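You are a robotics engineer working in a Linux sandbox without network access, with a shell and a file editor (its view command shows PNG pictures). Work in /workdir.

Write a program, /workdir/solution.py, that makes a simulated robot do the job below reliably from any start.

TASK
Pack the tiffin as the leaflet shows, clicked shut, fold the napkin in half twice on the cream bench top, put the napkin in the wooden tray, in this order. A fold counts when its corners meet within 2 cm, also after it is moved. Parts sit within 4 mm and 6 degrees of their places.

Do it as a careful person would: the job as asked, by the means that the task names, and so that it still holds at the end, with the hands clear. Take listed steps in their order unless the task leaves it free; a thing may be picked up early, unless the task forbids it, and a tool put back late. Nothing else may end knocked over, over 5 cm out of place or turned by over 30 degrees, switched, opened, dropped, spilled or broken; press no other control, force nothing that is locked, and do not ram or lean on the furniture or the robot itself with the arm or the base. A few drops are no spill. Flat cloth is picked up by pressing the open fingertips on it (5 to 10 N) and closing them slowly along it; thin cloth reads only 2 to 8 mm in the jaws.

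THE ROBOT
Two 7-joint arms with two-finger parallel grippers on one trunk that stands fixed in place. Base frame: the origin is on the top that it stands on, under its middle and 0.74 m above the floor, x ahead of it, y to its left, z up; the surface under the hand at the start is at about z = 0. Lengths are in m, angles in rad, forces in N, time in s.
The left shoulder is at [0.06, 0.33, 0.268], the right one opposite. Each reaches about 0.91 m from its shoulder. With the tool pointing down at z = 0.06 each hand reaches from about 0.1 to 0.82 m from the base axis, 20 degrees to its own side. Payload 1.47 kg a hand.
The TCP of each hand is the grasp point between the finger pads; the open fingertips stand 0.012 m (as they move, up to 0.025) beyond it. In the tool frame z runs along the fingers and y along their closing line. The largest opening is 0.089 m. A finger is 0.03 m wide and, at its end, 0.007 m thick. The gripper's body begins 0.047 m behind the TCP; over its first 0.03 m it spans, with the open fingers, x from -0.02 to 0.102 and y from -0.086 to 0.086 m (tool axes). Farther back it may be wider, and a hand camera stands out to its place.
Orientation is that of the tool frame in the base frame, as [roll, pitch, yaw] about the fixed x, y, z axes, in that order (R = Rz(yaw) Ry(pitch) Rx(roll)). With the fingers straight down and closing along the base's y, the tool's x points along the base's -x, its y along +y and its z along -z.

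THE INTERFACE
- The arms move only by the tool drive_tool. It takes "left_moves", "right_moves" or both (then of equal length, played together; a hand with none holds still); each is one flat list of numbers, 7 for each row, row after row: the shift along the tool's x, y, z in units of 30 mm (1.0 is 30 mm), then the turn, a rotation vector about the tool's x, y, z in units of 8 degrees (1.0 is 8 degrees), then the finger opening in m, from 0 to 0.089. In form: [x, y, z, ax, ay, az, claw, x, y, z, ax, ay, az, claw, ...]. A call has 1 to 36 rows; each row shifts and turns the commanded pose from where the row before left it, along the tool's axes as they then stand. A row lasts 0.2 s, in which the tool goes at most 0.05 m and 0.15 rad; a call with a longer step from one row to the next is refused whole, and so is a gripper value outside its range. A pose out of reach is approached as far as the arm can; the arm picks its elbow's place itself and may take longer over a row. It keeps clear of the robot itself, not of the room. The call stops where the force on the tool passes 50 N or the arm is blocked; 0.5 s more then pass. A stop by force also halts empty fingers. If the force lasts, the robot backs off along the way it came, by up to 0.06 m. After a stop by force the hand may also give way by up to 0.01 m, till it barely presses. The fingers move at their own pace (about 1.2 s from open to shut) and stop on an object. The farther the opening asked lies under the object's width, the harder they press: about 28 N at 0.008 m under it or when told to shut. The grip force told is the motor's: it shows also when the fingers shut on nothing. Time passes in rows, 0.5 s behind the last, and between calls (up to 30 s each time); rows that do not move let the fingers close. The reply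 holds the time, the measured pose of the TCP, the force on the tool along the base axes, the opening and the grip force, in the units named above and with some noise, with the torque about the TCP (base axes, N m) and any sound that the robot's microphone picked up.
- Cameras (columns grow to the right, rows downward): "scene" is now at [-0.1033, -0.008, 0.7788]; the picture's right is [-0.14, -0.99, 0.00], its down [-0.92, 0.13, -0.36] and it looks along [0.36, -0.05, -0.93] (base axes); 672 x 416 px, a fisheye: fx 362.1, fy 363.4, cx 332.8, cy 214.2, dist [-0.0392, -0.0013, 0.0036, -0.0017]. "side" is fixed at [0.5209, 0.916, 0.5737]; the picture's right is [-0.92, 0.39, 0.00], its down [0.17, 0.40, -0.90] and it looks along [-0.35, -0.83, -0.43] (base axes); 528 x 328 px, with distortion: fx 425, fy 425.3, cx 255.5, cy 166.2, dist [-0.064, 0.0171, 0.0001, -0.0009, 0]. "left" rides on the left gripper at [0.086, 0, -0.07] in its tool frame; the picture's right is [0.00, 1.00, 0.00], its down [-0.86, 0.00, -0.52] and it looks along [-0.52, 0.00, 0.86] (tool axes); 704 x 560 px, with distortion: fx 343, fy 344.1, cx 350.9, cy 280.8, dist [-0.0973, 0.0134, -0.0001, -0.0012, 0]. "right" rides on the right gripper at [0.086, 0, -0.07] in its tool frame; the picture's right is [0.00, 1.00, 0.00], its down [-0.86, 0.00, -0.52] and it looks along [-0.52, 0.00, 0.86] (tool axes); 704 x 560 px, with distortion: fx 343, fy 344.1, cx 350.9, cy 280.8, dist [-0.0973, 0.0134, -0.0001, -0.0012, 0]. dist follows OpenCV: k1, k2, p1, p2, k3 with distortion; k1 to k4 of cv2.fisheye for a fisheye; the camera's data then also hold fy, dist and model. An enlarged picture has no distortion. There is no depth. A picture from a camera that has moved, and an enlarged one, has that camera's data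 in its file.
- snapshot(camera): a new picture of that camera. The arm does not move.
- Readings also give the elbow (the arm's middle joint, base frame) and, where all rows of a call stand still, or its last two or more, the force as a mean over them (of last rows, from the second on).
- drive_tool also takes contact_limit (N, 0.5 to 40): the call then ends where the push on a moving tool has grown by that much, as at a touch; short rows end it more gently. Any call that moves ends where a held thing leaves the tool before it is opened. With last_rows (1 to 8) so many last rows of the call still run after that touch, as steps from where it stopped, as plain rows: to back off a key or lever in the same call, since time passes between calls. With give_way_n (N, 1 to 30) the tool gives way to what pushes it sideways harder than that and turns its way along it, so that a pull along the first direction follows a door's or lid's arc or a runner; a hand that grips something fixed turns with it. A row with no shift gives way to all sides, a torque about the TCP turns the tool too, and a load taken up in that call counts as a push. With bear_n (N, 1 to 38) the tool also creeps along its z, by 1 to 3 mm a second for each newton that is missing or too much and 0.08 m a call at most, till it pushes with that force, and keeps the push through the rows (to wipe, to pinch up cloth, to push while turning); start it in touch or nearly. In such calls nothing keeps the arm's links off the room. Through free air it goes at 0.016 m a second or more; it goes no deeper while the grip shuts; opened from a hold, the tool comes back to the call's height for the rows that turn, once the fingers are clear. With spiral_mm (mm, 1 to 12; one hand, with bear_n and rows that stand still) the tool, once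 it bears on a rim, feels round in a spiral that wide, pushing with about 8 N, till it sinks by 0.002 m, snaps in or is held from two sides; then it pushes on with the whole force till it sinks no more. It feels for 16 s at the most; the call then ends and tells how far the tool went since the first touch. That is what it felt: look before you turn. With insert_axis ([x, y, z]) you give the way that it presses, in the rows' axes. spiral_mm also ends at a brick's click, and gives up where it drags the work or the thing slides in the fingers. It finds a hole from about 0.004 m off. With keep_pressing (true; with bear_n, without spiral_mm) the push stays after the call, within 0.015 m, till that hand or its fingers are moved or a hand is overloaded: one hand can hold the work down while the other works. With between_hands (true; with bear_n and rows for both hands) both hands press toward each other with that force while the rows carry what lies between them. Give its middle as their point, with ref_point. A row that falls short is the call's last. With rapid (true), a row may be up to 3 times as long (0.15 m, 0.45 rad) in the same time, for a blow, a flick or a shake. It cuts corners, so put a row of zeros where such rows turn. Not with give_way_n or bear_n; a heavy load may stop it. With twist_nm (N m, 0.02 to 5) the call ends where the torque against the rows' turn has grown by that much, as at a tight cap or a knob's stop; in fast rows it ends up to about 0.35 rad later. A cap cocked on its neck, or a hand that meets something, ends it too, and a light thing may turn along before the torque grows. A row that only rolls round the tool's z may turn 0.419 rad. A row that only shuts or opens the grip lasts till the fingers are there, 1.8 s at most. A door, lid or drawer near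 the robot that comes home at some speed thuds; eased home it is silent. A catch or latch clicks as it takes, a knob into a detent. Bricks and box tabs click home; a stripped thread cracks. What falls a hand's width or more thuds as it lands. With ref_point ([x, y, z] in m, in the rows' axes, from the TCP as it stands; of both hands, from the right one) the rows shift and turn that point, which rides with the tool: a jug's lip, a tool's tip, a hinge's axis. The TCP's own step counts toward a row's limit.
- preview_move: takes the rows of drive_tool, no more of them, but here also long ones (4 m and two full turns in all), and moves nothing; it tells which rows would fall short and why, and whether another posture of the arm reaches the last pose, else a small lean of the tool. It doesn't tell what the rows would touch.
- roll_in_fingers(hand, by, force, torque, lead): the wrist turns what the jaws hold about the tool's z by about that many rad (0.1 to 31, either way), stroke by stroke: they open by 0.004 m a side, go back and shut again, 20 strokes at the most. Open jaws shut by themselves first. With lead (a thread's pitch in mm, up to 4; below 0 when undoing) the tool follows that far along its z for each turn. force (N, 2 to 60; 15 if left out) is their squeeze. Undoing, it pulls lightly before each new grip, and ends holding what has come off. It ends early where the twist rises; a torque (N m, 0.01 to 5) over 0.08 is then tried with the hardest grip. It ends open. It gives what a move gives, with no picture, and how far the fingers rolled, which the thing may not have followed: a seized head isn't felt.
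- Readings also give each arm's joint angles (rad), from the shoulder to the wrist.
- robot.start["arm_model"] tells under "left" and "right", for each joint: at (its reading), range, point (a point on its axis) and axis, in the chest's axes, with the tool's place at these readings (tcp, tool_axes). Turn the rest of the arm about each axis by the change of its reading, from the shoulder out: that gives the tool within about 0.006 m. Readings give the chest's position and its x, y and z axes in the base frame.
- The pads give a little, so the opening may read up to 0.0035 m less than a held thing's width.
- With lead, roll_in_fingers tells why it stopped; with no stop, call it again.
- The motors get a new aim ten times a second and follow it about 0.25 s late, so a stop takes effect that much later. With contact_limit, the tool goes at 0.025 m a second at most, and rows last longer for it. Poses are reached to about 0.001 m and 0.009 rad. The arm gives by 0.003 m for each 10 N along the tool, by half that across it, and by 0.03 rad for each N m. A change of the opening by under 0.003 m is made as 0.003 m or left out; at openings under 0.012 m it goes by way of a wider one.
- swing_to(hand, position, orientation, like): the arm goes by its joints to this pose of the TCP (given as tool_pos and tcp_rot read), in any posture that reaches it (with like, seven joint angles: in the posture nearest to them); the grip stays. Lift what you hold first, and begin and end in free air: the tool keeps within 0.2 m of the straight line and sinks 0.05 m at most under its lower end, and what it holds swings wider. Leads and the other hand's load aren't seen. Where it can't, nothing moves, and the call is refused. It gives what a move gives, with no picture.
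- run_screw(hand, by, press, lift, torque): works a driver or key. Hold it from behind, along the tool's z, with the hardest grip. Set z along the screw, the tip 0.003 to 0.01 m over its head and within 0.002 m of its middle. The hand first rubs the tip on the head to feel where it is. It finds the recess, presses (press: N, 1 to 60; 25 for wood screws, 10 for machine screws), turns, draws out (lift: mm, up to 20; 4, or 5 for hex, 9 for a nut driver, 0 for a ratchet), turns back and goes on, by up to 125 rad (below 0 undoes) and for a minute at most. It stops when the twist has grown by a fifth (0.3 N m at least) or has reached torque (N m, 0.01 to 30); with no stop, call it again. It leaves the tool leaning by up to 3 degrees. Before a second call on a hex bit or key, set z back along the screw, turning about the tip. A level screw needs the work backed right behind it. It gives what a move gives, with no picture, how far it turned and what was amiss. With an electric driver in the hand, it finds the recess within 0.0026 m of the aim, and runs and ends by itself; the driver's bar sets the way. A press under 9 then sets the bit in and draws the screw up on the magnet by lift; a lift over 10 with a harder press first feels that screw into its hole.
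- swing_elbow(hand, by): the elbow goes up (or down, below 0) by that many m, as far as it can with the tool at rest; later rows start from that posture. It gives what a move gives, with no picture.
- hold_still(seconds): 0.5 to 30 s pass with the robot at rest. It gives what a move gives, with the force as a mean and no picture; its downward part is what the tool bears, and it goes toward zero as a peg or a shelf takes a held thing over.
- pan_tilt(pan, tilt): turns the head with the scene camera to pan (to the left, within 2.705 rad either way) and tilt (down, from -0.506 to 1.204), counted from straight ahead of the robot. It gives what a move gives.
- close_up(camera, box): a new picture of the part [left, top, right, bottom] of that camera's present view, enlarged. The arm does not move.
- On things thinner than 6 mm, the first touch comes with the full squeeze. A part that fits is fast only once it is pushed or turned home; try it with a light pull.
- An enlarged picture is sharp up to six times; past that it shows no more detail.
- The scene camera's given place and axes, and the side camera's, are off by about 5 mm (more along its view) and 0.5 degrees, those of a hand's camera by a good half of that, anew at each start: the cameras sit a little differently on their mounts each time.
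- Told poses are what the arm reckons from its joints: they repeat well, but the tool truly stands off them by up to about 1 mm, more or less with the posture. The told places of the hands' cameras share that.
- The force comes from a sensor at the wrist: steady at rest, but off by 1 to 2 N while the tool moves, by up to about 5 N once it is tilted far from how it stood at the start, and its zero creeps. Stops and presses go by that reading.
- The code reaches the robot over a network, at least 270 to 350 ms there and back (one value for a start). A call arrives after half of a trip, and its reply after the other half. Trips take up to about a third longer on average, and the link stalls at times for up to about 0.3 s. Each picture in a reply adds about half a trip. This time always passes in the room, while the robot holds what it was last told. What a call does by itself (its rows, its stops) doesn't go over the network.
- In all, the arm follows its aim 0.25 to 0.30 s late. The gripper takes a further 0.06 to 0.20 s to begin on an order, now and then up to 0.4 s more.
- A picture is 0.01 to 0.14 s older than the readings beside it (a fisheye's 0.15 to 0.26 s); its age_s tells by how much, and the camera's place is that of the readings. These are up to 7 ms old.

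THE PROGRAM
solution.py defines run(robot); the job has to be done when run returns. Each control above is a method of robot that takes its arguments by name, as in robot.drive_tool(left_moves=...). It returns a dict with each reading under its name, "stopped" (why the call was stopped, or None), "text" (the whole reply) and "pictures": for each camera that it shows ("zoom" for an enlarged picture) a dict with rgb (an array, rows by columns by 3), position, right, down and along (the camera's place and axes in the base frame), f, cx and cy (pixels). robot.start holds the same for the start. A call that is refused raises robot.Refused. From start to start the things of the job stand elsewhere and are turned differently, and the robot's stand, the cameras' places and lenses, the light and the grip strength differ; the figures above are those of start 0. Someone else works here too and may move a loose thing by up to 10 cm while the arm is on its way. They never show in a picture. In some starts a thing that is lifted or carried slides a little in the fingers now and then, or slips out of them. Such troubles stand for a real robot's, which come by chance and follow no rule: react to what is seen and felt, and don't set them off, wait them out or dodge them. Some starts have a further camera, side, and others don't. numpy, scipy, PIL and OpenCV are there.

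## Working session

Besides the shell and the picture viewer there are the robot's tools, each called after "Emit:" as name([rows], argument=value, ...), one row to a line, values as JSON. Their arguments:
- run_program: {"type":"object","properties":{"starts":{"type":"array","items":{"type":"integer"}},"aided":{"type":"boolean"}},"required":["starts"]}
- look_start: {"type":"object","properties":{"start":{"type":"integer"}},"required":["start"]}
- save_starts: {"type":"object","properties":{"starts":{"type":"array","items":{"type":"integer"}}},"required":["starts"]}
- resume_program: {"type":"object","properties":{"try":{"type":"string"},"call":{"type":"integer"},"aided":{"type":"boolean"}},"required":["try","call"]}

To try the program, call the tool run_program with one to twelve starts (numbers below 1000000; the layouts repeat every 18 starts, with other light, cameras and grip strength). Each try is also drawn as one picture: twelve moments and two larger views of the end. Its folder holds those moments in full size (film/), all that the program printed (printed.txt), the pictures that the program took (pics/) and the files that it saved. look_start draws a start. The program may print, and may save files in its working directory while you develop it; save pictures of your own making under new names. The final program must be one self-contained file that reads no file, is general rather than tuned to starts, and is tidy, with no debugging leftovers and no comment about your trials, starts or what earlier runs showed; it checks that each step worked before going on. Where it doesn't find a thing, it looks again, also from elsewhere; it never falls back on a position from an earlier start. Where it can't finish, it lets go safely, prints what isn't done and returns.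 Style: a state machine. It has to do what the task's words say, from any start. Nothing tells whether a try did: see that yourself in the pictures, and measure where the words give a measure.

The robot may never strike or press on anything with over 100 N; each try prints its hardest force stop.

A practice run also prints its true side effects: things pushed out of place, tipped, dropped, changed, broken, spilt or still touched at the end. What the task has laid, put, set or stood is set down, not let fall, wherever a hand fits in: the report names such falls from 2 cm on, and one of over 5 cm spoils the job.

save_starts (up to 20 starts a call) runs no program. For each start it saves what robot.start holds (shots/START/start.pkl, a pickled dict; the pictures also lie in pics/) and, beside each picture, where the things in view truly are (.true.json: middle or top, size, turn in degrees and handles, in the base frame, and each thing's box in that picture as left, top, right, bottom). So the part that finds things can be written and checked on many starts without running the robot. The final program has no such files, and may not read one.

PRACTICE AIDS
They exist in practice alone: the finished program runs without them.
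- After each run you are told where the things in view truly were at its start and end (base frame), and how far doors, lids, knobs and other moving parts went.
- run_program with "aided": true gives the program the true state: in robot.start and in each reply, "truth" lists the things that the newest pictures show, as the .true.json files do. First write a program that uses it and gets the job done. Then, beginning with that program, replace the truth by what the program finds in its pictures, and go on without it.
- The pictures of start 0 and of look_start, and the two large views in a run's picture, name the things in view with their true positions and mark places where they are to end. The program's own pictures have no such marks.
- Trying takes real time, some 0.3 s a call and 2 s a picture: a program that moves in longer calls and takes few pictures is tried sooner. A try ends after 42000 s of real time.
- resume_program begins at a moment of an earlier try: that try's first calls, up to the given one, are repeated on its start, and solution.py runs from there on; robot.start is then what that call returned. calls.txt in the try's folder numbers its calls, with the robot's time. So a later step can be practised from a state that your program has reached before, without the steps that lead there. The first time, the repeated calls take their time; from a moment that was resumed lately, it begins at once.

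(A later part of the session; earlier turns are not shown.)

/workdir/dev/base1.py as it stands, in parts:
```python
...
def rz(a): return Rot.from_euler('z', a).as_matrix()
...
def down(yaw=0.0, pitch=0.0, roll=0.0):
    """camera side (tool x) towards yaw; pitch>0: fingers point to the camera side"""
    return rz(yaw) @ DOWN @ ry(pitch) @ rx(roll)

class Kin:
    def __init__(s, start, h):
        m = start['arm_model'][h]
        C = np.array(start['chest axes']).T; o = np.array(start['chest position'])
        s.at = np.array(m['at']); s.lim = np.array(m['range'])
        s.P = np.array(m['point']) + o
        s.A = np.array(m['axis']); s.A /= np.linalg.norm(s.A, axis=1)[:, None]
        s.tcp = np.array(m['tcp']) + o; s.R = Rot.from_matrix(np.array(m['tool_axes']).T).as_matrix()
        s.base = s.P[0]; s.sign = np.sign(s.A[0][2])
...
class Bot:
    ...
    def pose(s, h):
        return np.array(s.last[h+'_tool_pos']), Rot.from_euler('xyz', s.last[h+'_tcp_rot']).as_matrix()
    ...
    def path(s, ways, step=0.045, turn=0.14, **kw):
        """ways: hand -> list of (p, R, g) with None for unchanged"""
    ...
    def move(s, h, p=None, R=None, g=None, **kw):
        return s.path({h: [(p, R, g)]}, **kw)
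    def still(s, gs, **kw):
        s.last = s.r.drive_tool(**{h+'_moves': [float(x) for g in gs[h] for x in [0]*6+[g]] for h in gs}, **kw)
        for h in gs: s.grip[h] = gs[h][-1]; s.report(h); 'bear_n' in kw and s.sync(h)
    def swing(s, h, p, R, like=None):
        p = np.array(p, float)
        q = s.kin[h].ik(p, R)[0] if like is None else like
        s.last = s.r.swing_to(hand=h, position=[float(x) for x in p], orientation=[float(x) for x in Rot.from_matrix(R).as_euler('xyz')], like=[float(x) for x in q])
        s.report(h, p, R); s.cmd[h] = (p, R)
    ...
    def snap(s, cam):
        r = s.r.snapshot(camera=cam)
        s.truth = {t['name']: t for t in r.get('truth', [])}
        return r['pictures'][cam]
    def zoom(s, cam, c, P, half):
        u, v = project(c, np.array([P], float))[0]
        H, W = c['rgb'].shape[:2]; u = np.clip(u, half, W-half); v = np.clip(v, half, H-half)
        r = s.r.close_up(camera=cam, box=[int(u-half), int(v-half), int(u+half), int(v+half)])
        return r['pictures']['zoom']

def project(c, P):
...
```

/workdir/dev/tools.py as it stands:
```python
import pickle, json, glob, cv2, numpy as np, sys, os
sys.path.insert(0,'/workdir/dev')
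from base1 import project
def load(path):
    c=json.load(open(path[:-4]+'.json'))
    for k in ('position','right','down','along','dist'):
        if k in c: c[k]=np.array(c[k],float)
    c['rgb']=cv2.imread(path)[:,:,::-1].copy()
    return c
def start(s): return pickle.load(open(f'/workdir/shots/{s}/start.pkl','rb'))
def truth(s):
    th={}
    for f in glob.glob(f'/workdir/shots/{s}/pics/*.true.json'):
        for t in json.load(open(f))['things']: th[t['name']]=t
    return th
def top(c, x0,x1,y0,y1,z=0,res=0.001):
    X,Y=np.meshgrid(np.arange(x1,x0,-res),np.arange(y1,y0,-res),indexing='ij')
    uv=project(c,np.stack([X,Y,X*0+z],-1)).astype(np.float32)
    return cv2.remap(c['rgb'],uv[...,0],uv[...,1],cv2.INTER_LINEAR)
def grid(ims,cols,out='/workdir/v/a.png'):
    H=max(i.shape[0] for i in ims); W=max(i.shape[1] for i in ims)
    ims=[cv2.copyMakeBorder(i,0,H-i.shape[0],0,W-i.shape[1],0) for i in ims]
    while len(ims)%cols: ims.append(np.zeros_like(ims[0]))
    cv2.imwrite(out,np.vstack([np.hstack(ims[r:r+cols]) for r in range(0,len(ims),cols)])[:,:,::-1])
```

View /workdir/v/a.png

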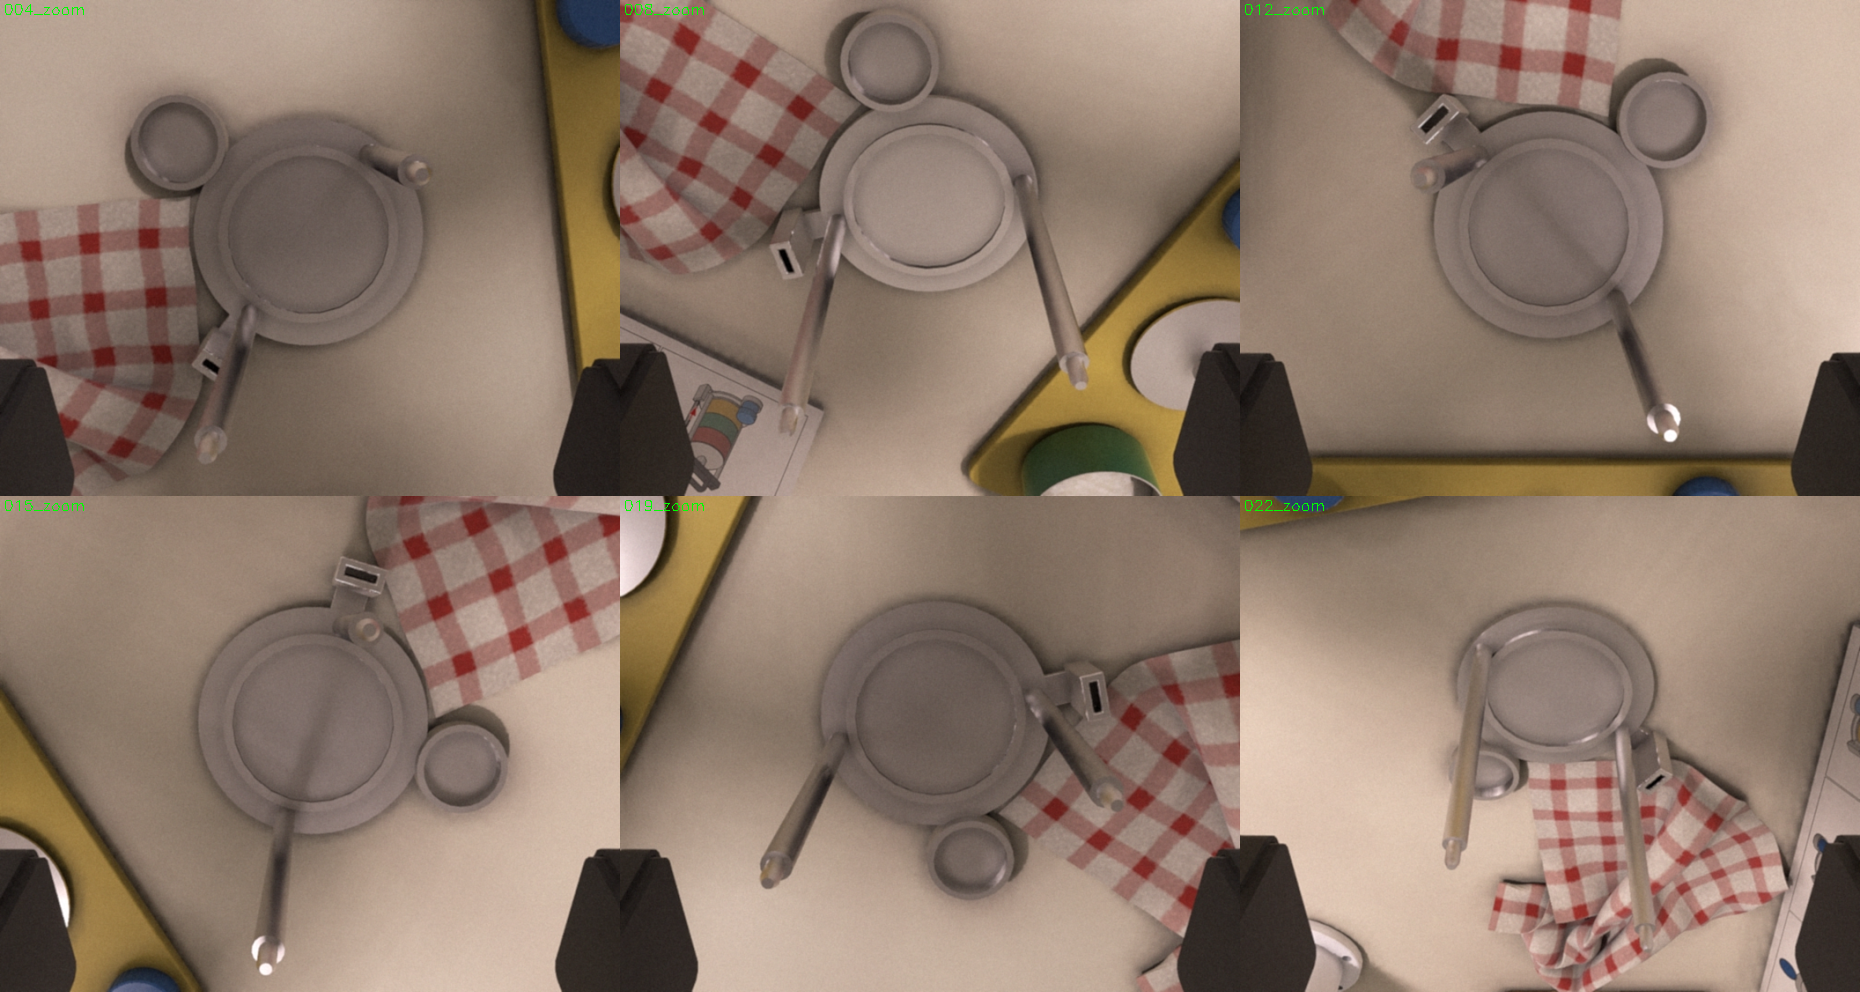

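View /workdir/v/b.png

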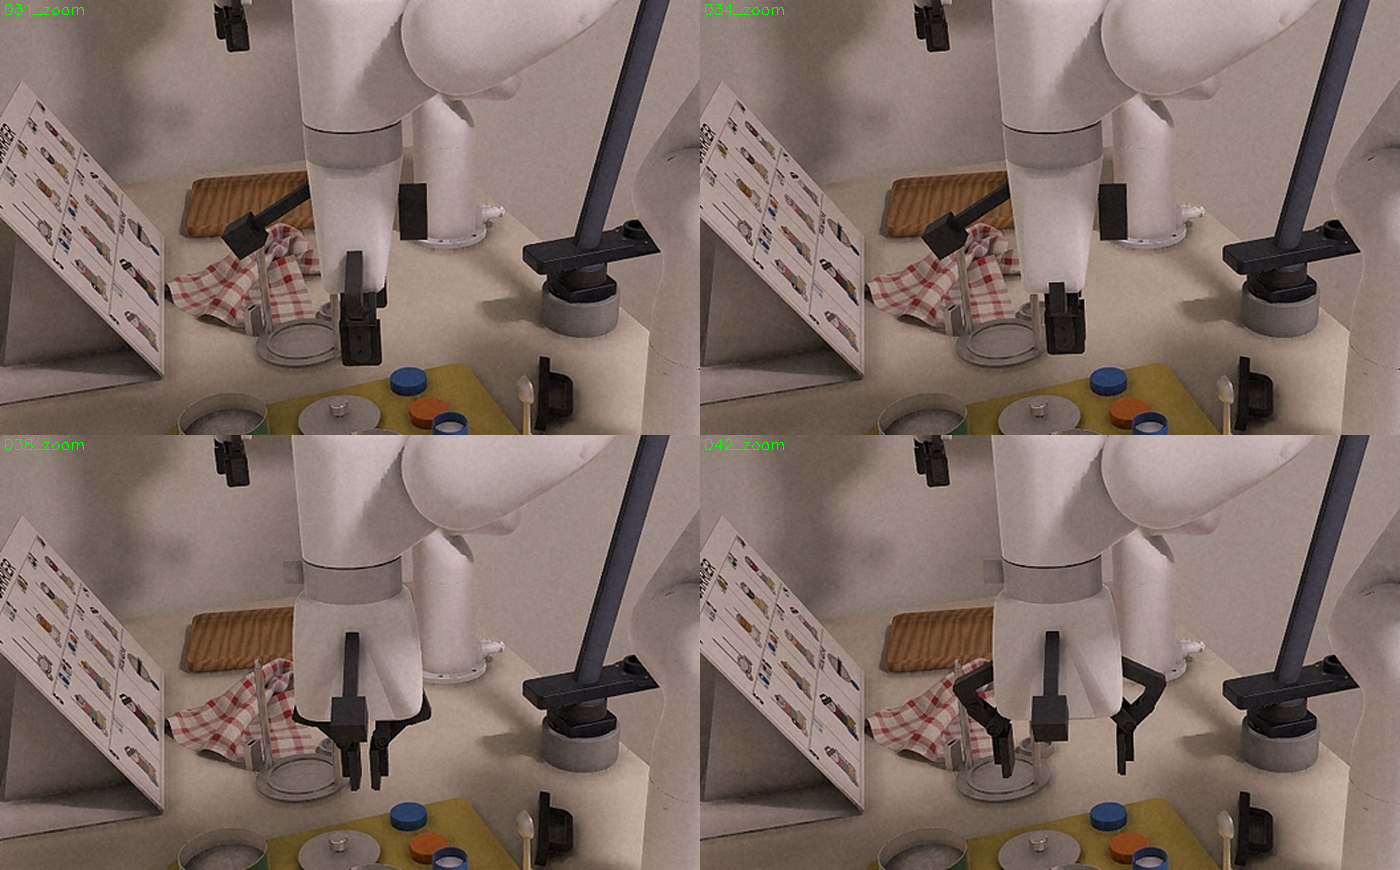

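```bash
cd /workdir && cat > dev/m1.py <<'EOF'
import sys; sys.path.insert(0,'dev')
from tools import *
from base1 import *
from scipy.optimize import least_squares
obs={'004':dict(A=(206,455),B=(421,173),ring=(180,142),base=(308,234)),
'008':dict(A=(169,427),B=(460,384),slot=(166,261),ring=(269,60),base=(307,197)),
'012':dict(A=(186,179),B=(430,435),slot=(197,119),ring=(425,120),base=(308,227)),
'015':dict(A=(367,133),B=(266,472),slot=(361,81),ring=(462,271),base=(313,226)),
'019':dict(A=(496,308),B=(148,384),slot=(475,199),ring=(350,363),base=(315,220)),
'022':dict(A=(405,451),B=(212,368),slot=(415,285))}
cams={k:load(f'runs/013_start0/pics/{k}_zoom.png') for k in obs}
full={k:load(f'runs/013_start0/pics/{int(k)-1:03d}_left.png') for k in obs}
print(cams['004']['rgb'].shape,{k:v for k,v in cams['004'].items() if k!='rgb'})
print({k:v for k,v in full['004'].items() if k!='rgb'})
names=['A','B','slot','ring','base']
def corr(c,f,e):
    M=np.array([f['right'],f['down'],f['along']]).T
    dR=M@Rot.from_rotvec(e[3:]).as_matrix()@M.T
    c=dict(c); c['position']=c['position']+M@e[:3]
    for k in ('right','down','along'): c[k]=dR@c[k]
    return c
def res(x):
    r=[]
    for k,o in obs.items():
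        c=corr(cams[k],full[k],x[:6]); s=c['rgb'].shape[1]/620
        for n,uv in o.items(): r+=list(project(c,x[6:].reshape(-1,3)[names.index(n)])-((np.array(uv)+.5)*s-.5))
    return np.r_[r,x[:3]/0.003,x[3:6]/0.005]
s=least_squares(res,np.r_[np.zeros(6),np.tile([0.345,-0.077,0.05],5)])
print(s.x[:6]*1000, np.round(s.fun,1)); P=s.x[6:].reshape(-1,3); print(P)
o=(P[0]+P[1])/2; yaw=np.arctan2(*(P[0]-P[1])[1::-1]); print(o,yaw/D); o[2]=0
print((P-o)@rz(yaw)); print((np.array([0.337,-0.1,0.077])-o)@rz(yaw))
EOF
python3 dev/m1.py
```

```text
(563, 704, 3) {'position': array([ 0.2943, -0.0682,  0.3243]), 'right': array([0.1749, 0.9846, 0.0008]), 'down': array([ 0.9691, -0.1722,  0.1766]), 'along': array([ 0.1741, -0.0301, -0.9843]), 'f': 723.5, 'cx': 351.1, 'cy': 276.5, 'age_s': 0.032}
{'position': array([ 0.294 , -0.0687,  0.3244]), 'right': array([0.1759, 0.9844, 0.0009]), 'down': array([ 0.9689, -0.1732,  0.1766]), 'along': array([ 0.1741, -0.0302, -0.9843]), 'f': 343.0, 'cx': 350.9, 'cy': 280.8, 'fy': 344.1, 'dist': array([-0.0973,  0.0134, -0.0001, -0.0012,  0.    ]), 'model': 'radial', 'age_s': 0.027}
[-1.0239  1.0497  2.1629  5.0097  0.4762  1.8883] [ 0.5 -2.8  1.1  1.5 -1.   1.   0.2  0.5 -2.8  3.7  1.  -0.6  0.7 -1.   0.8 -0.2  1.7  0.2 -2.1 -1.1  0.1 -1.  -1.9  0.9  0.7 -0.1  0.6 -0.7  3.   2.  -0.2
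 -0.5 -0.3 -1.4 -0.4  0.8  0.3  0.3 -2.2 -1.4  0.   1.  -0.3  1.9  0.5 -0.9  1.2 -0.6  1.3 -1.8 -0.7  0.1 -0.8 -0.  -0.3  0.3  0.7  1.   0.1  0.4]
[[ 0.3808 -0.1149  0.1498]
 [ 0.3117 -0.0414  0.1511]
 [ 0.3976 -0.1323  0.0329]
 [ 0.2893 -0.1329  0.0044]
 [ 0.3467 -0.0786 -0.0034]]
[ 0.3463 -0.0782  0.1505] -46.80758376556827
[[ 0.0504 -0.      0.1498]
 [-0.0504 -0.      0.1511]
 [ 0.0746  0.0004  0.0329]
 [ 0.0009 -0.079   0.0044]
 [ 0.0006 -0.     -0.0034]]
[ 0.0096 -0.0217  0.077 ]
```

```bash
cd /workdir
mkdir -p src && cat > dev/fit0.py <<'EOF'
import sys; sys.path.insert(0,'/workdir/dev')
from tools import *
from base1 import *
from scipy.optimize import least_squares
from scipy.ndimage import map_coordinates
def corr(c,f,e):
    M=np.array([f['right'],f['down'],f['along']]).T
    dR=M@Rot.from_rotvec(e[3:]).as_matrix()@M.T
    c=dict(c); c['position']=c['position']+M@e[:3]
    for k in ('right','down','along'): c[k]=dR@c[k]
    return c
def ring(c,r,n=48,eye=None,face=0):
    a=np.arange(n)*2*np.pi/n; u=np.stack([np.cos(a),np.sin(a),0*a],1)
    P=np.array(c)+r*u; T=np.stack([-u[:,1],u[:,0],0*a],1)
    w=np.ones(n)
    if face: w=((u*(eye-P)).sum(1)*face>0)*1.0
    return P,T,w
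def tube(c,z0,z1,r,eye,n=10):
    d=eye[:2]-np.array(c[:2]); L=np.linalg.norm(d); a0=np.arctan2(d[1],d[0]); b=np.arccos(min(1,r/L))
    P=np.array([[c[0]+r*np.cos(a),c[1]+r*np.sin(a),z] for a in (a0-b,a0+b) for z in np.linspace(z0,z1,n)])
    return P,np.tile([0,0,1.],(2*n,1)),np.ones(2*n)*(L>3*r or L>r+0.02)
def poly(pts,n=4):
    pts=np.array(pts,float); P=[];T=[]
    for a,b in zip(pts,np.roll(pts,-1,0)):
        for t in (np.arange(n)+.5)/n: P.append(a+(b-a)*t); T.append((b-a)/np.linalg.norm(b-a))
    return np.array(P),np.array(T),np.ones(len(P))
def join(l): return [np.concatenate(x) for x in zip(*l)]
def prep(c):
    c['im']=cv2.GaussianBlur(np.log(c['rgb'].astype(np.float32)+20),(0,0),0.8)
def measure(c,P,T,w,k):
    uv=project(c,P); t=project(c,P+1e-4*T)-uv; t/=np.linalg.norm(t,axis=1)[:,None]+1e-12; n=np.stack([-t[:,1],t[:,0]],1)
    s=np.arange(-k-1.5,k+1.51,0.5)
    prof=0
    for o in (-2,-1,0,1,2):
        G=(uv[:,None]+s[None,:,None]*n[:,None]+o*t[:,None]).astype(np.float32)
        prof=prof+cv2.remap(c['im'],G[...,0],G[...,1],cv2.INTER_LINEAR,borderMode=cv2.BORDER_REPLICATE)/5
    g=np.linalg.norm(prof[:,2:]-prof[:,:-2],axis=2); s=s[1:-1]
    pk=(g[:,1:-1]>=g[:,:-2])&(g[:,1:-1]>g[:,2:])
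    sc=np.where(pk,np.minimum(g[:,1:-1],0.15)*np.exp(-0.5*(s[1:-1]/(0.7*k))**2),0)
    i=sc.argmax(1)+1; r=np.arange(len(P)); a,b,d=g[r,i-1],g[r,i],g[r,i+1]
    off=s[i]+0.25*(a-d)/(a-2*b+d-1e-9)
    H,W=c['im'].shape[:2]
    ok=(sc.max(1)>0)&(uv>3).all(1)&(uv[:,0]<W-4)&(uv[:,1]<H-4)
    return uv+np.clip(off,-k-1,k+1)[:,None]*n,n,w*ok*np.clip((b-0.01)/0.04,0,1)
def fit(cams,full,model,x0,sig,ks=(8,5,3,2,2)):
    x=np.array(x0,float); sig=np.array(sig,float); x0=x.copy()
    for k in ks:
        M={}
        for i in cams:
            c=corr(cams[i],full[i],x[:6]); m=model(x[6:],c['position'],i); M[i]=measure(c,*m,k)
        def res(d):
            y=x0+d*sig; r=[]
            for i in cams:
                c=corr(cams[i],full[i],y[:6]); P=model(y[6:],c['position'],i)[0]; uv,n,w=M[i]
                r.append(((project(c,P)-uv)*n).sum(1)*w)
            return np.r_[np.concatenate(r),d*0.7]
        s=least_squares(res,(x-x0)/np.maximum(sig,1e-12),loss='cauchy',f_scale=max(0.7,k/4),max_nfev=8); x=x0+s.x*sig
    print('rms',np.sqrt(np.mean(s.fun**2)))
    return x
def draw(c,P,w,scale=1):
    im=cv2.resize(c['rgb'],None,fx=scale,fy=scale,interpolation=cv2.INTER_CUBIC)
    for (u,v),k in zip(project(c,P),w):
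        if k>0 and abs(u)<5000 and abs(v)<5000: cv2.circle(im,(int(((u+.5)*scale-.5)*16),int(((v+.5)*scale-.5)*16)),10,(0,255,0),-1,cv2.LINE_AA,4)
    return im
EOF
cat > dev/m2.py <<'EOF'
from fit0 import *
t=truth(0)
cams={k:load(f'runs/013_start0/pics/{k}_left.png') for k in ('025','027','035','021')}
for c in cams.values(): prep(c)
names=['yellow tin','green tin','red tin','pickle pot','salt pot','pickle lid','salt lid','steel cover']
def model(x,eye,i):
    l=[]
    for j,n in enumerate(names):
        c=t[n]['centre']; z=t[n]['foot_top_z'][1]; r=t[n]['size'][0]/2
        c=(c[0]+x[2*j],c[1]+x[2*j+1])
        if n=='steel cover': z=x[16]
        l.append(ring([c[0],c[1],z],r+x[17+j]))
    return join(l)
x=fit(cams,cams,model,np.r_[np.zeros(22),0.016,np.zeros(8)],[.003]*3+[.005]*3+[0.0003]*16+[0.005]+[0.0005]*8)
print(x*1000)
ims=[]
for i,c in cams.items():
    c=corr(c,c,x[:6]); P,T,w=model(x[6:],c['position'],i); ims.append(draw(c,P,w,1.4))
grid(ims,2)
EOF
python3 dev/m2.py
```

```text
rms 0.5522745528482823
[-0.5248  0.7274  0.5117 -0.7727  0.4273  2.1749  0.7505 -1.5567  1.3033 -0.2546  0.8395 -0.2177  1.1128 -0.2193  1.3385 -0.6268  1.3827 -0.3343  1.7271
 -0.197   1.3749 -0.2459 16.1448 -0.83   -0.0639  0.1358 -2.1646 -0.9967 -0.6072 -0.3978  0.1255]
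```

View /workdir/v/a.png

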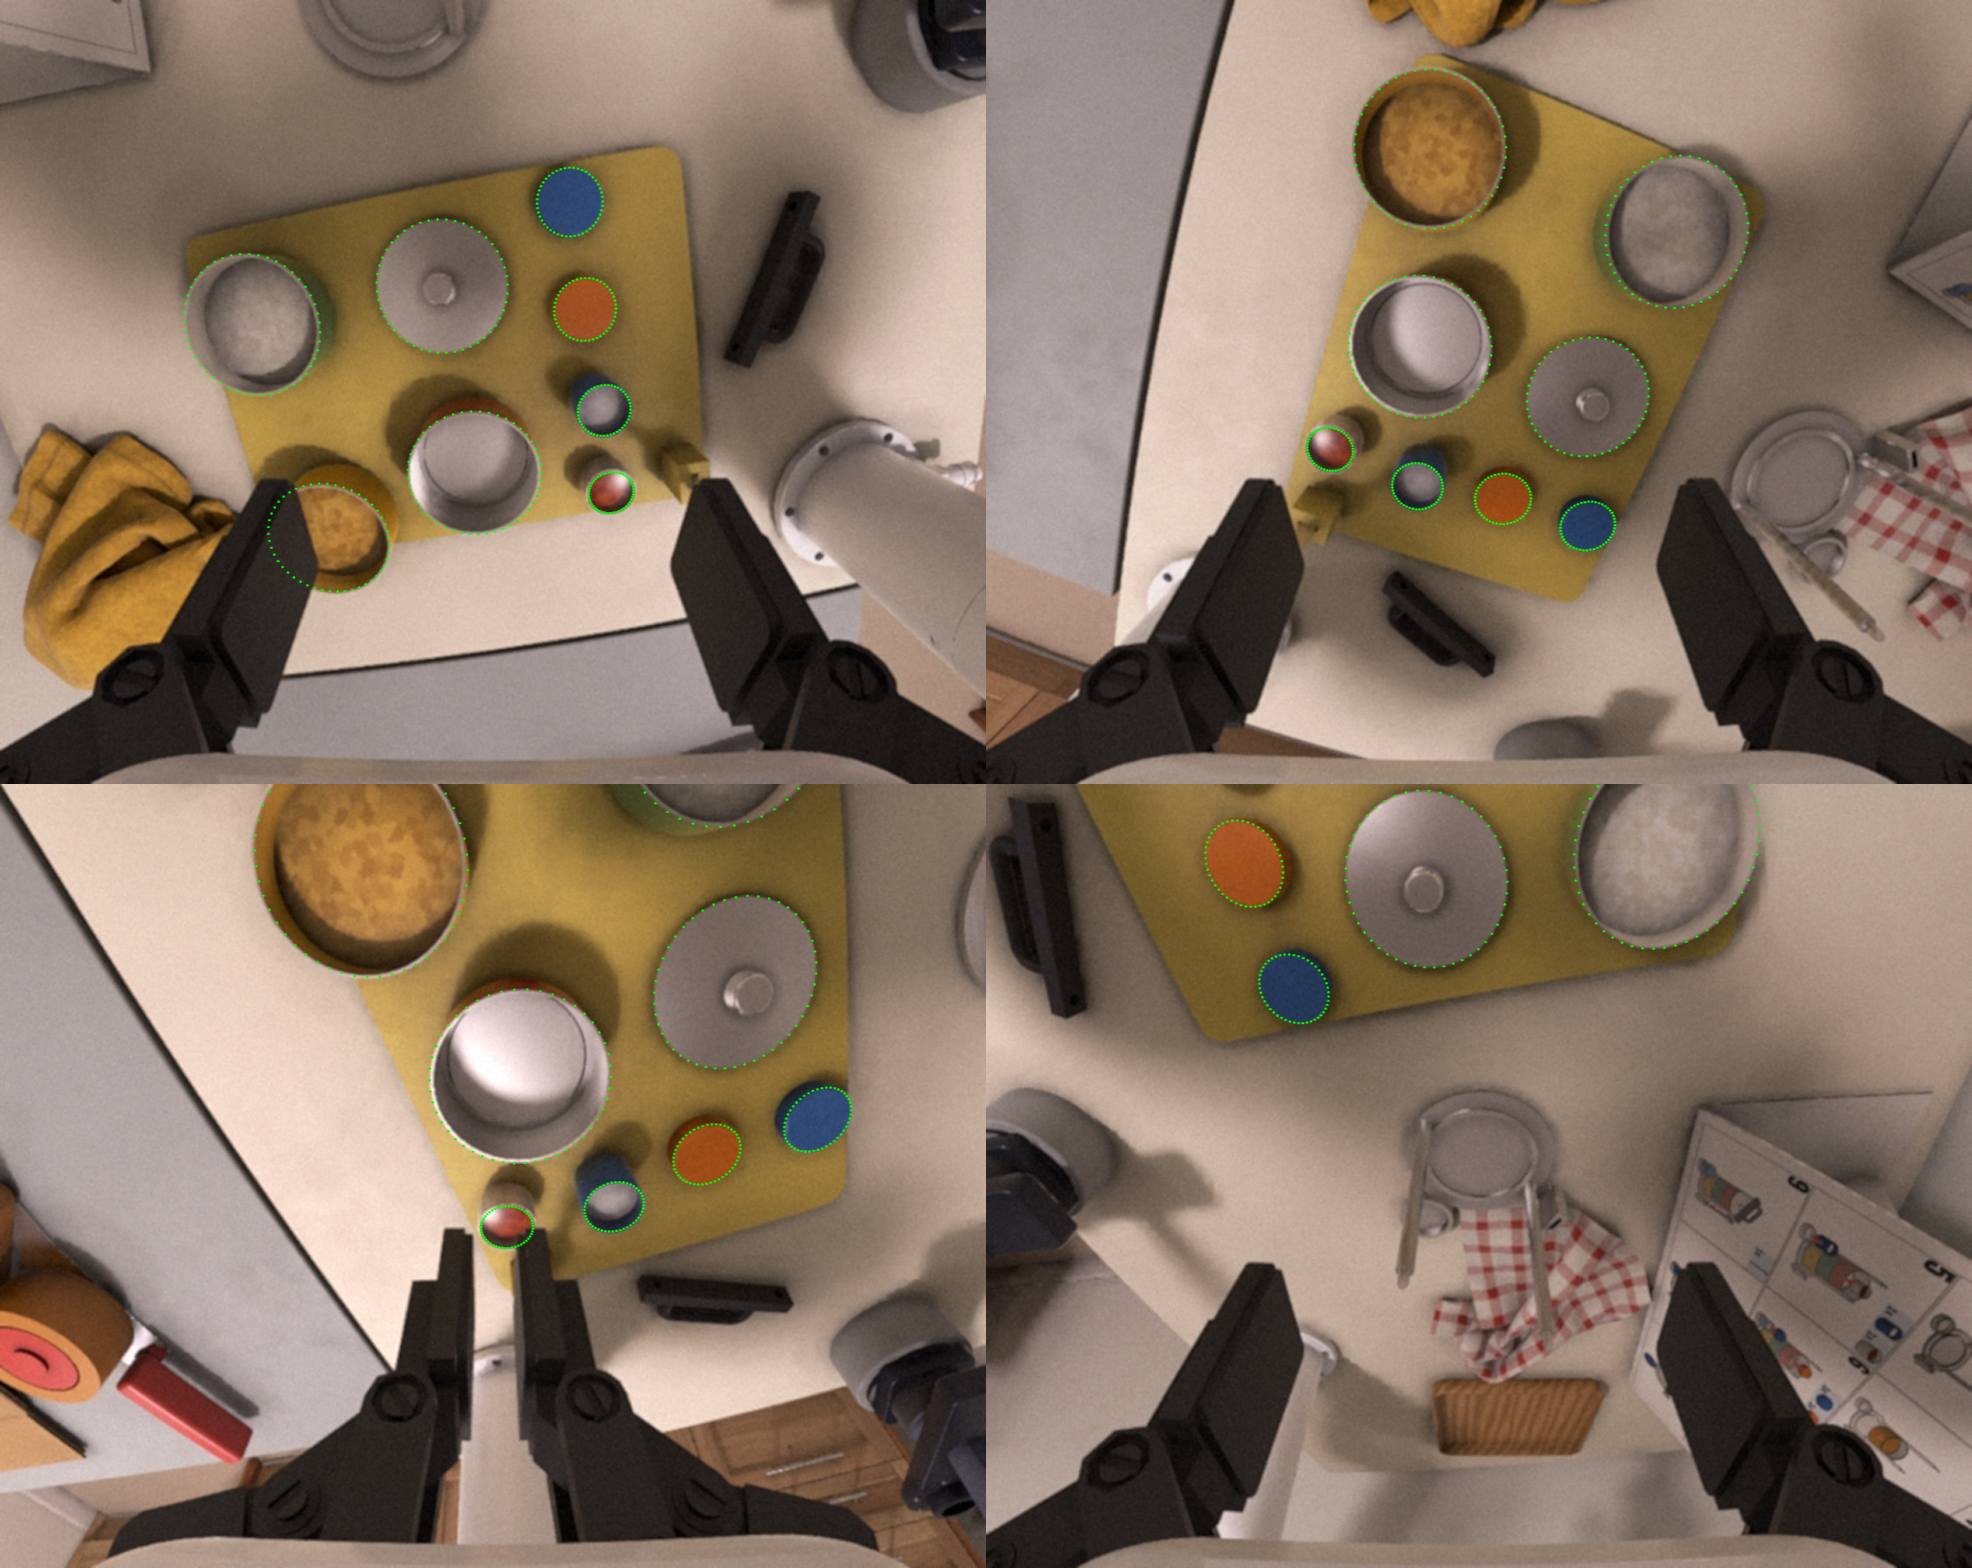

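```bash
cd /workdir && cat > dev/m3.py <<'EOF'
from fit0 import *
ks=('004','008','012','015','019','022')
cams={k:load(f'runs/013_start0/pics/{k}_zoom.png') for k in ks}
full={k:load(f'runs/013_start0/pics/{int(k)-1:03d}_left.png') for k in ks}
for c in cams.values(): prep(c)
par=dict(x=.3463,y=-.0782,yaw=-46.8*D,rb=.059,zb=.001,ri=.041,ro=.0455,zr=.005,sy=-.079,si=.0195,so=.023,sz=.012,px=.0502,pr=.0045,ps=.14,pt=.153,tr=.002,bx=.074,bz=.036,a=.002,b=.007,A=.005,B=.01)
def model(x,eye,i):
    p=dict(zip(par,x)); globals().update(p); R=rz(yaw); o=np.array([p['x'],p['y'],0]); e=(eye-o)@R
    l=[ring([0,0,zb],rb,64),ring([0,0,zr],ri,48),ring([0,0,zr],ro,48),ring([0,sy,sz],si,32),ring([0,sy,sz],so,32)]
    for s in (1,-1): l+=[tube([s*px,0],0.02,ps-0.005,pr,e),ring([s*px,0,ps],pr,12),ring([s*px,0,pt],tr,8)]
    for h,k in ((a,b),(A,B)): l.append(poly([[bx-h,-k,bz],[bx+h,-k,bz],[bx+h,k,bz],[bx-h,k,bz]],3))
    P,T,w=join(l); return P@R.T+o,T@R.T,w
sig=[.003]*len(par); sig[2]=0.05
x=fit(cams,full,model,np.r_[np.array([-0.5,0.7,0.5,-0.8,0.4,2.2])/1000,list(par.values())],[.0005,.0005,.0002]+[.001]*3+sig,ks=(6,4,3,3,2,2))
print(x[:6]*1000); print({k:round(v*1000,1) for k,v in zip(par,x[6:])})
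ims=[]
for i,c in cams.items():
    c=corr(c,full[i],x[:6]); P,T,w=model(x[6:],c['position'],i); ims.append(draw(c,P,w,1)[:,80:640])
grid(ims,3)
EOF
python3 dev/m3.py
```

```text
rms 0.5815461211867021
[-0.4916  0.1641  0.4255  0.1066 -0.4121  4.2262]
{'x': np.float64(346.5), 'y': np.float64(-78.4), 'yaw': np.float64(-814.7), 'rb': np.float64(58.3), 'zb': np.float64(4.3), 'ri': np.float64(40.5), 'ro': np.float64(45.2), 'zr': np.float64(7.3), 'sy': np.float64(-78.3), 'si': np.float64(19.4), 'so': np.float64(22.9), 'sz': np.float64(11.2), 'px': np.float64(50.8), 'pr': np.float64(4.9), 'ps': np.float64(142.2), 'pt': np.float64(153.2), 'tr': np.float64(1.8), 'bx': np.float64(74.4), 'bz': np.float64(34.9), 'a': np.float64(1.7), 'b': np.float64(7.0), 'A': np.float64(5.5), 'B': np.float64(11.1)}Traceback (most recent call last):
  File "/workdir/dev/m3.py", line 18, in <module>
    c=corr(c,full[i],x[:6]); P,T,w=model(x[6:],c['position'],i); ims.append(draw(c,P,w,1)[:,80:640])
                     ~^^^^
IndexError: invalid index to scalar variable.
```

View /workdir/v/a.png

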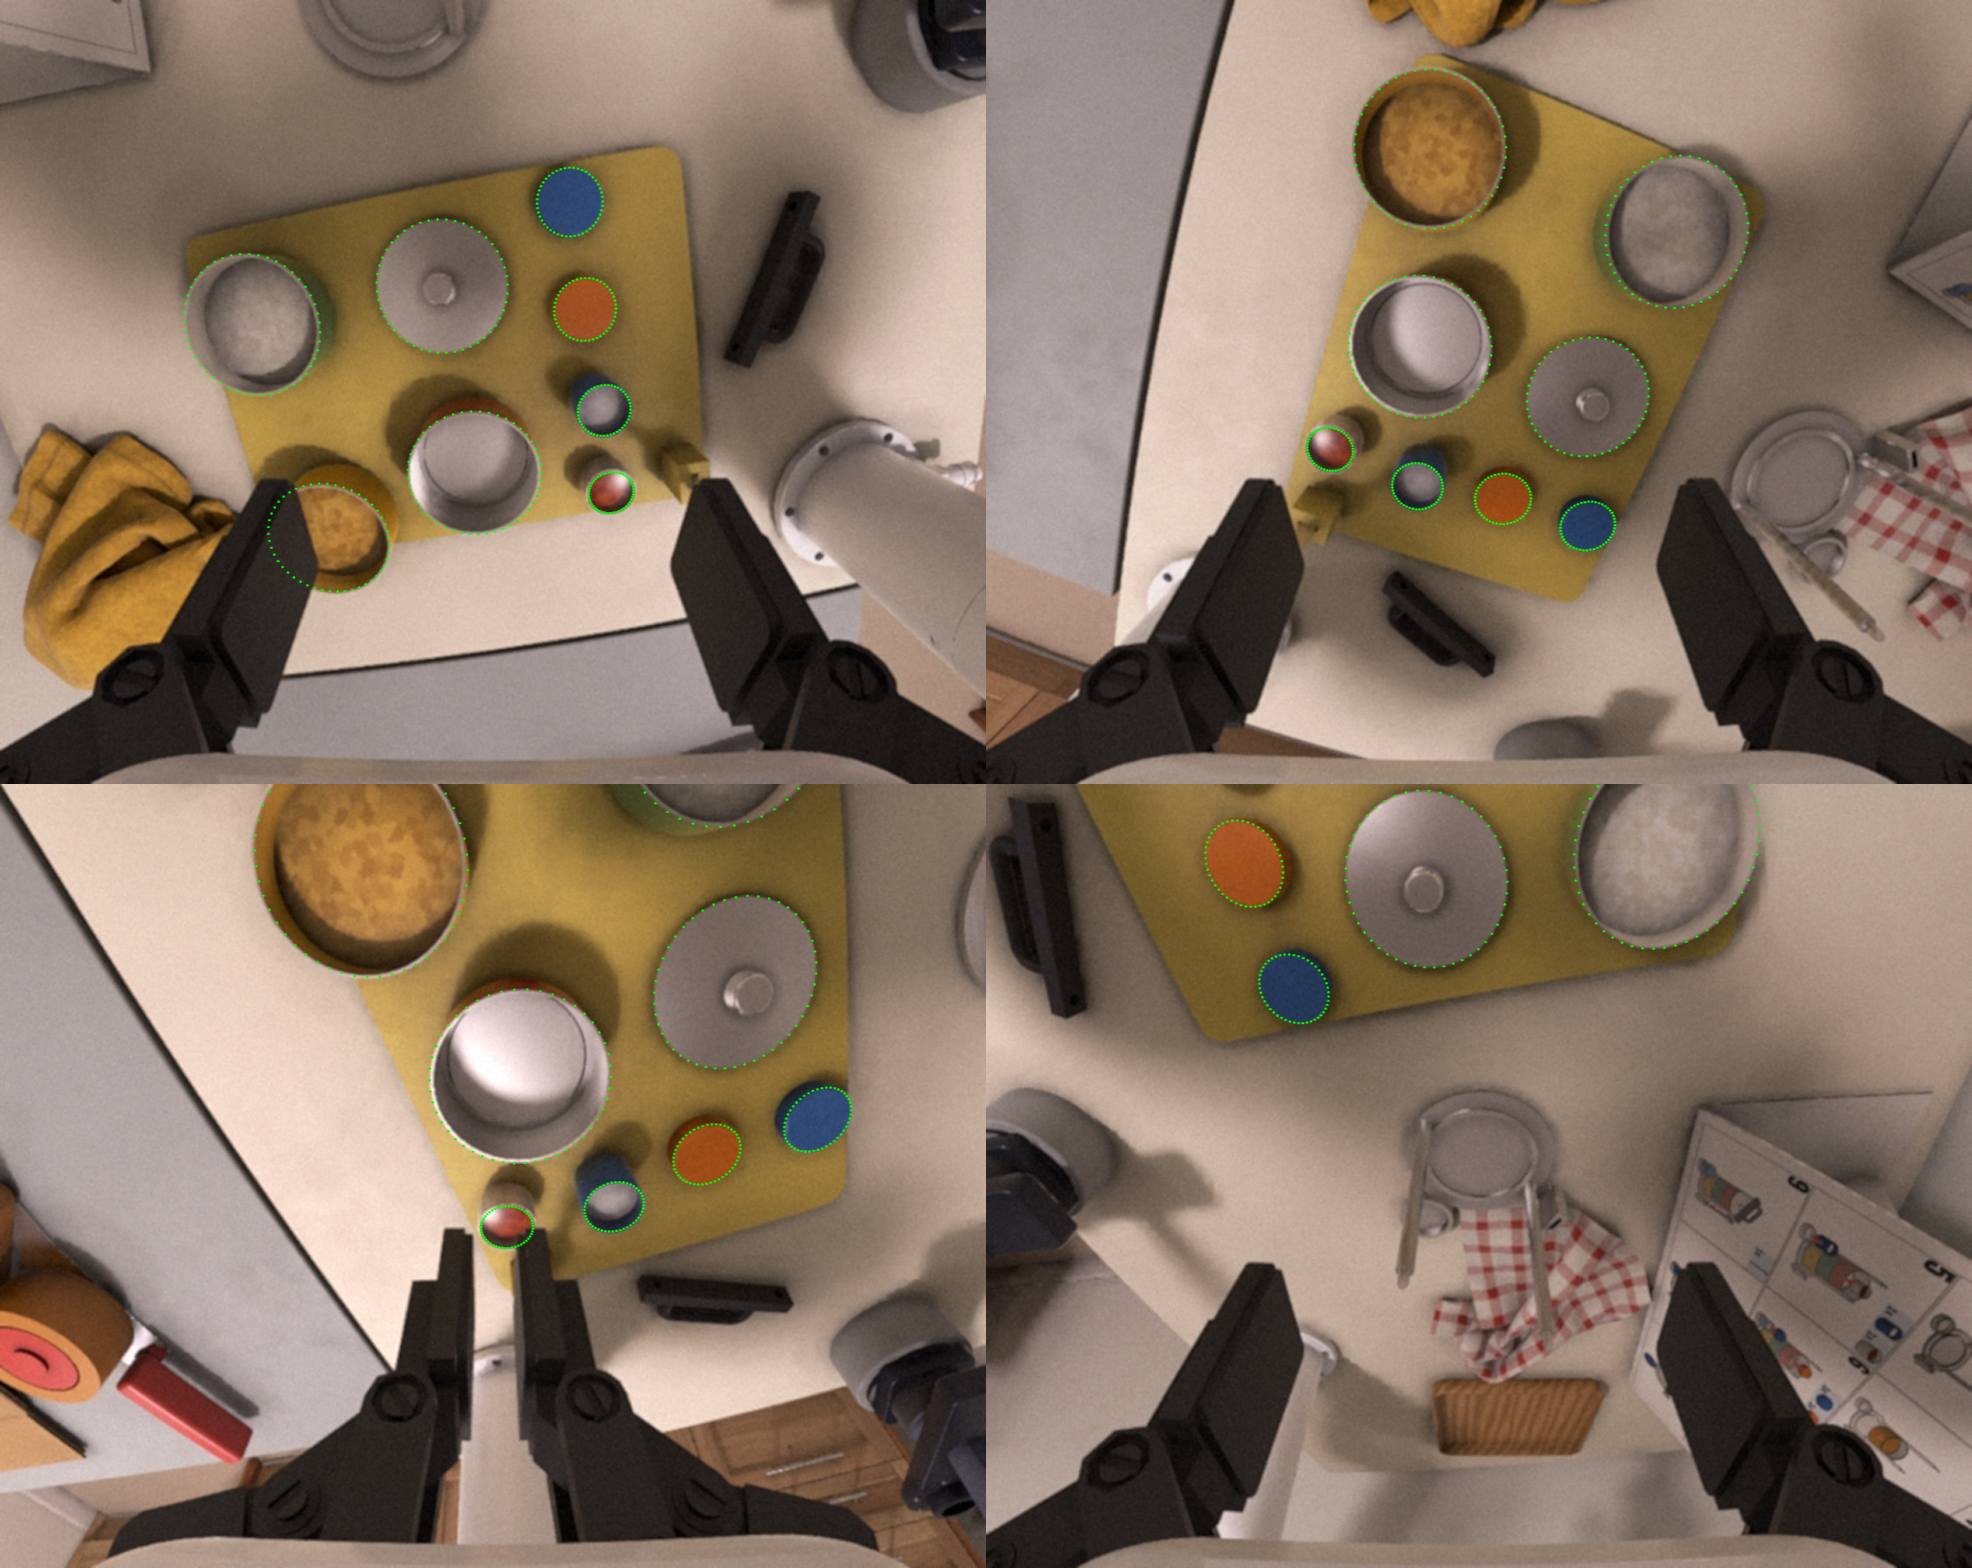

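```bash
cd /workdir
cat dev/base1.py > solution.py && cat >> solution.py <<'EOF'

Z = np.array([0, 0, 1.0])
def run(robot):
    b = Bot(robot); h = 'left'
    O = np.array([0.3465, -0.0784, 0]); yaw = -46.7*D; C = rz(yaw)
    b.move('right', [0.33, -0.5, 0.3])
    off = np.array([0.0012, -0.0003, 0])
    def grab(P, R, w, w1, up=0.08):
        b.path({h: [((*P[:2], 0.22), R, w), (P + 0.03*Z, R, w)]})
        b.move(h, P, step=0.01, contact_limit=6)
        b.still({h: [w1]*3})
        b.move(h, P + up*Z, step=0.02)
        b.snap(h)
    def put(P, R, w, high=0.225, near=0.012, press=None):
        p = b.cmd[h][0]
        b.path({h: [((*p[:2], high), None, None), ((*P[:2], high), R, None)]})
        e = b.cmd[h][0] - b.pose(h)[0]
        b.move(h, P + near*Z + e*[1, 1, 0], step=0.02)
        b.snap(h)
        b.move(h, b.cmd[h][0] - (near + 0.01)*Z, step=0.002, contact_limit=5)
        if press:
            b.move(h, b.cmd[h][0] - 0.015*Z, step=0.001, contact_limit=press)
        b.still({h: [w]*2})
        b.move(h, (*b.cmd[h][0][:2], high), step=0.03)
        b.snap(h); print({k: (t['centre'], t['tilt'], t['foot_top_z']) for k, t in b.truth.items() if 'tilt' in t and np.hypot(*(np.array(t['centre']) - O)[:2]) < 0.1})
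    R = down(yaw)
    b.swing(h, [0.43, 0.24, 0.22], R)
    for k, P in enumerate(([0.459, 0.267], [0.467, 0.115], [0.35, 0.235])):
        d = -C[:, 1]*0.0417
        grab(np.array([*P, 0.049 + 0.0255 - 0.013]) + off + d, R, 0.022, 0.0)
        put(O + d + Z*(0.044 + 0.037*k + 0.0125), R, 0.016)
    c = b.snap('side'); b.zoom('side', c, O + 0.08*Z, 50)
    Rt = down(0, -10*D)
    def tip(P, R): return np.array(P) - 0.025*R[:, 2]
    grab(tip([0.26, 0.208, 0.029], Rt) + off, Rt, 0.052, 0.028)
    R2 = down(yaw - 90*D, -10*D)
    put(tip(O - 0.0785*C[:, 1] + Z*0.024, R2), R2, 0.046, high=0.2)
    grab(tip([0.26, 0.272, 0.019], down(0)) + off, down(0), 0.052, 0.028)
    put(tip(O + Z*(0.080 + 0.010), R), R, 0.044)
    grab(tip([0.26, 0.077, 0.0125], Rt) + off, Rt, 0.058, 0.033)
    put(tip(O - 0.0785*C[:, 1] + Z*(0.040 + 0.0035), R2), R2, 0.05, high=0.2, press=30)
    grab(tip([0.26, 0.145, 0.0115], down(0)) + off, down(0), 0.058, 0.033)
    put(tip(O + Z*(0.080 + 0.025 + 0.0025), R), R, 0.048, press=30)
    grab(tip([0.35, 0.115, 0.022], R) + off, R, 0.04, 0.0)
    put(tip(O + Z*(0.114 + 0.013), R), R, 0.035)
    c = b.snap('side'); b.zoom('side', c, O + 0.08*Z, 50)
EOF
```

```text
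(no output)
```

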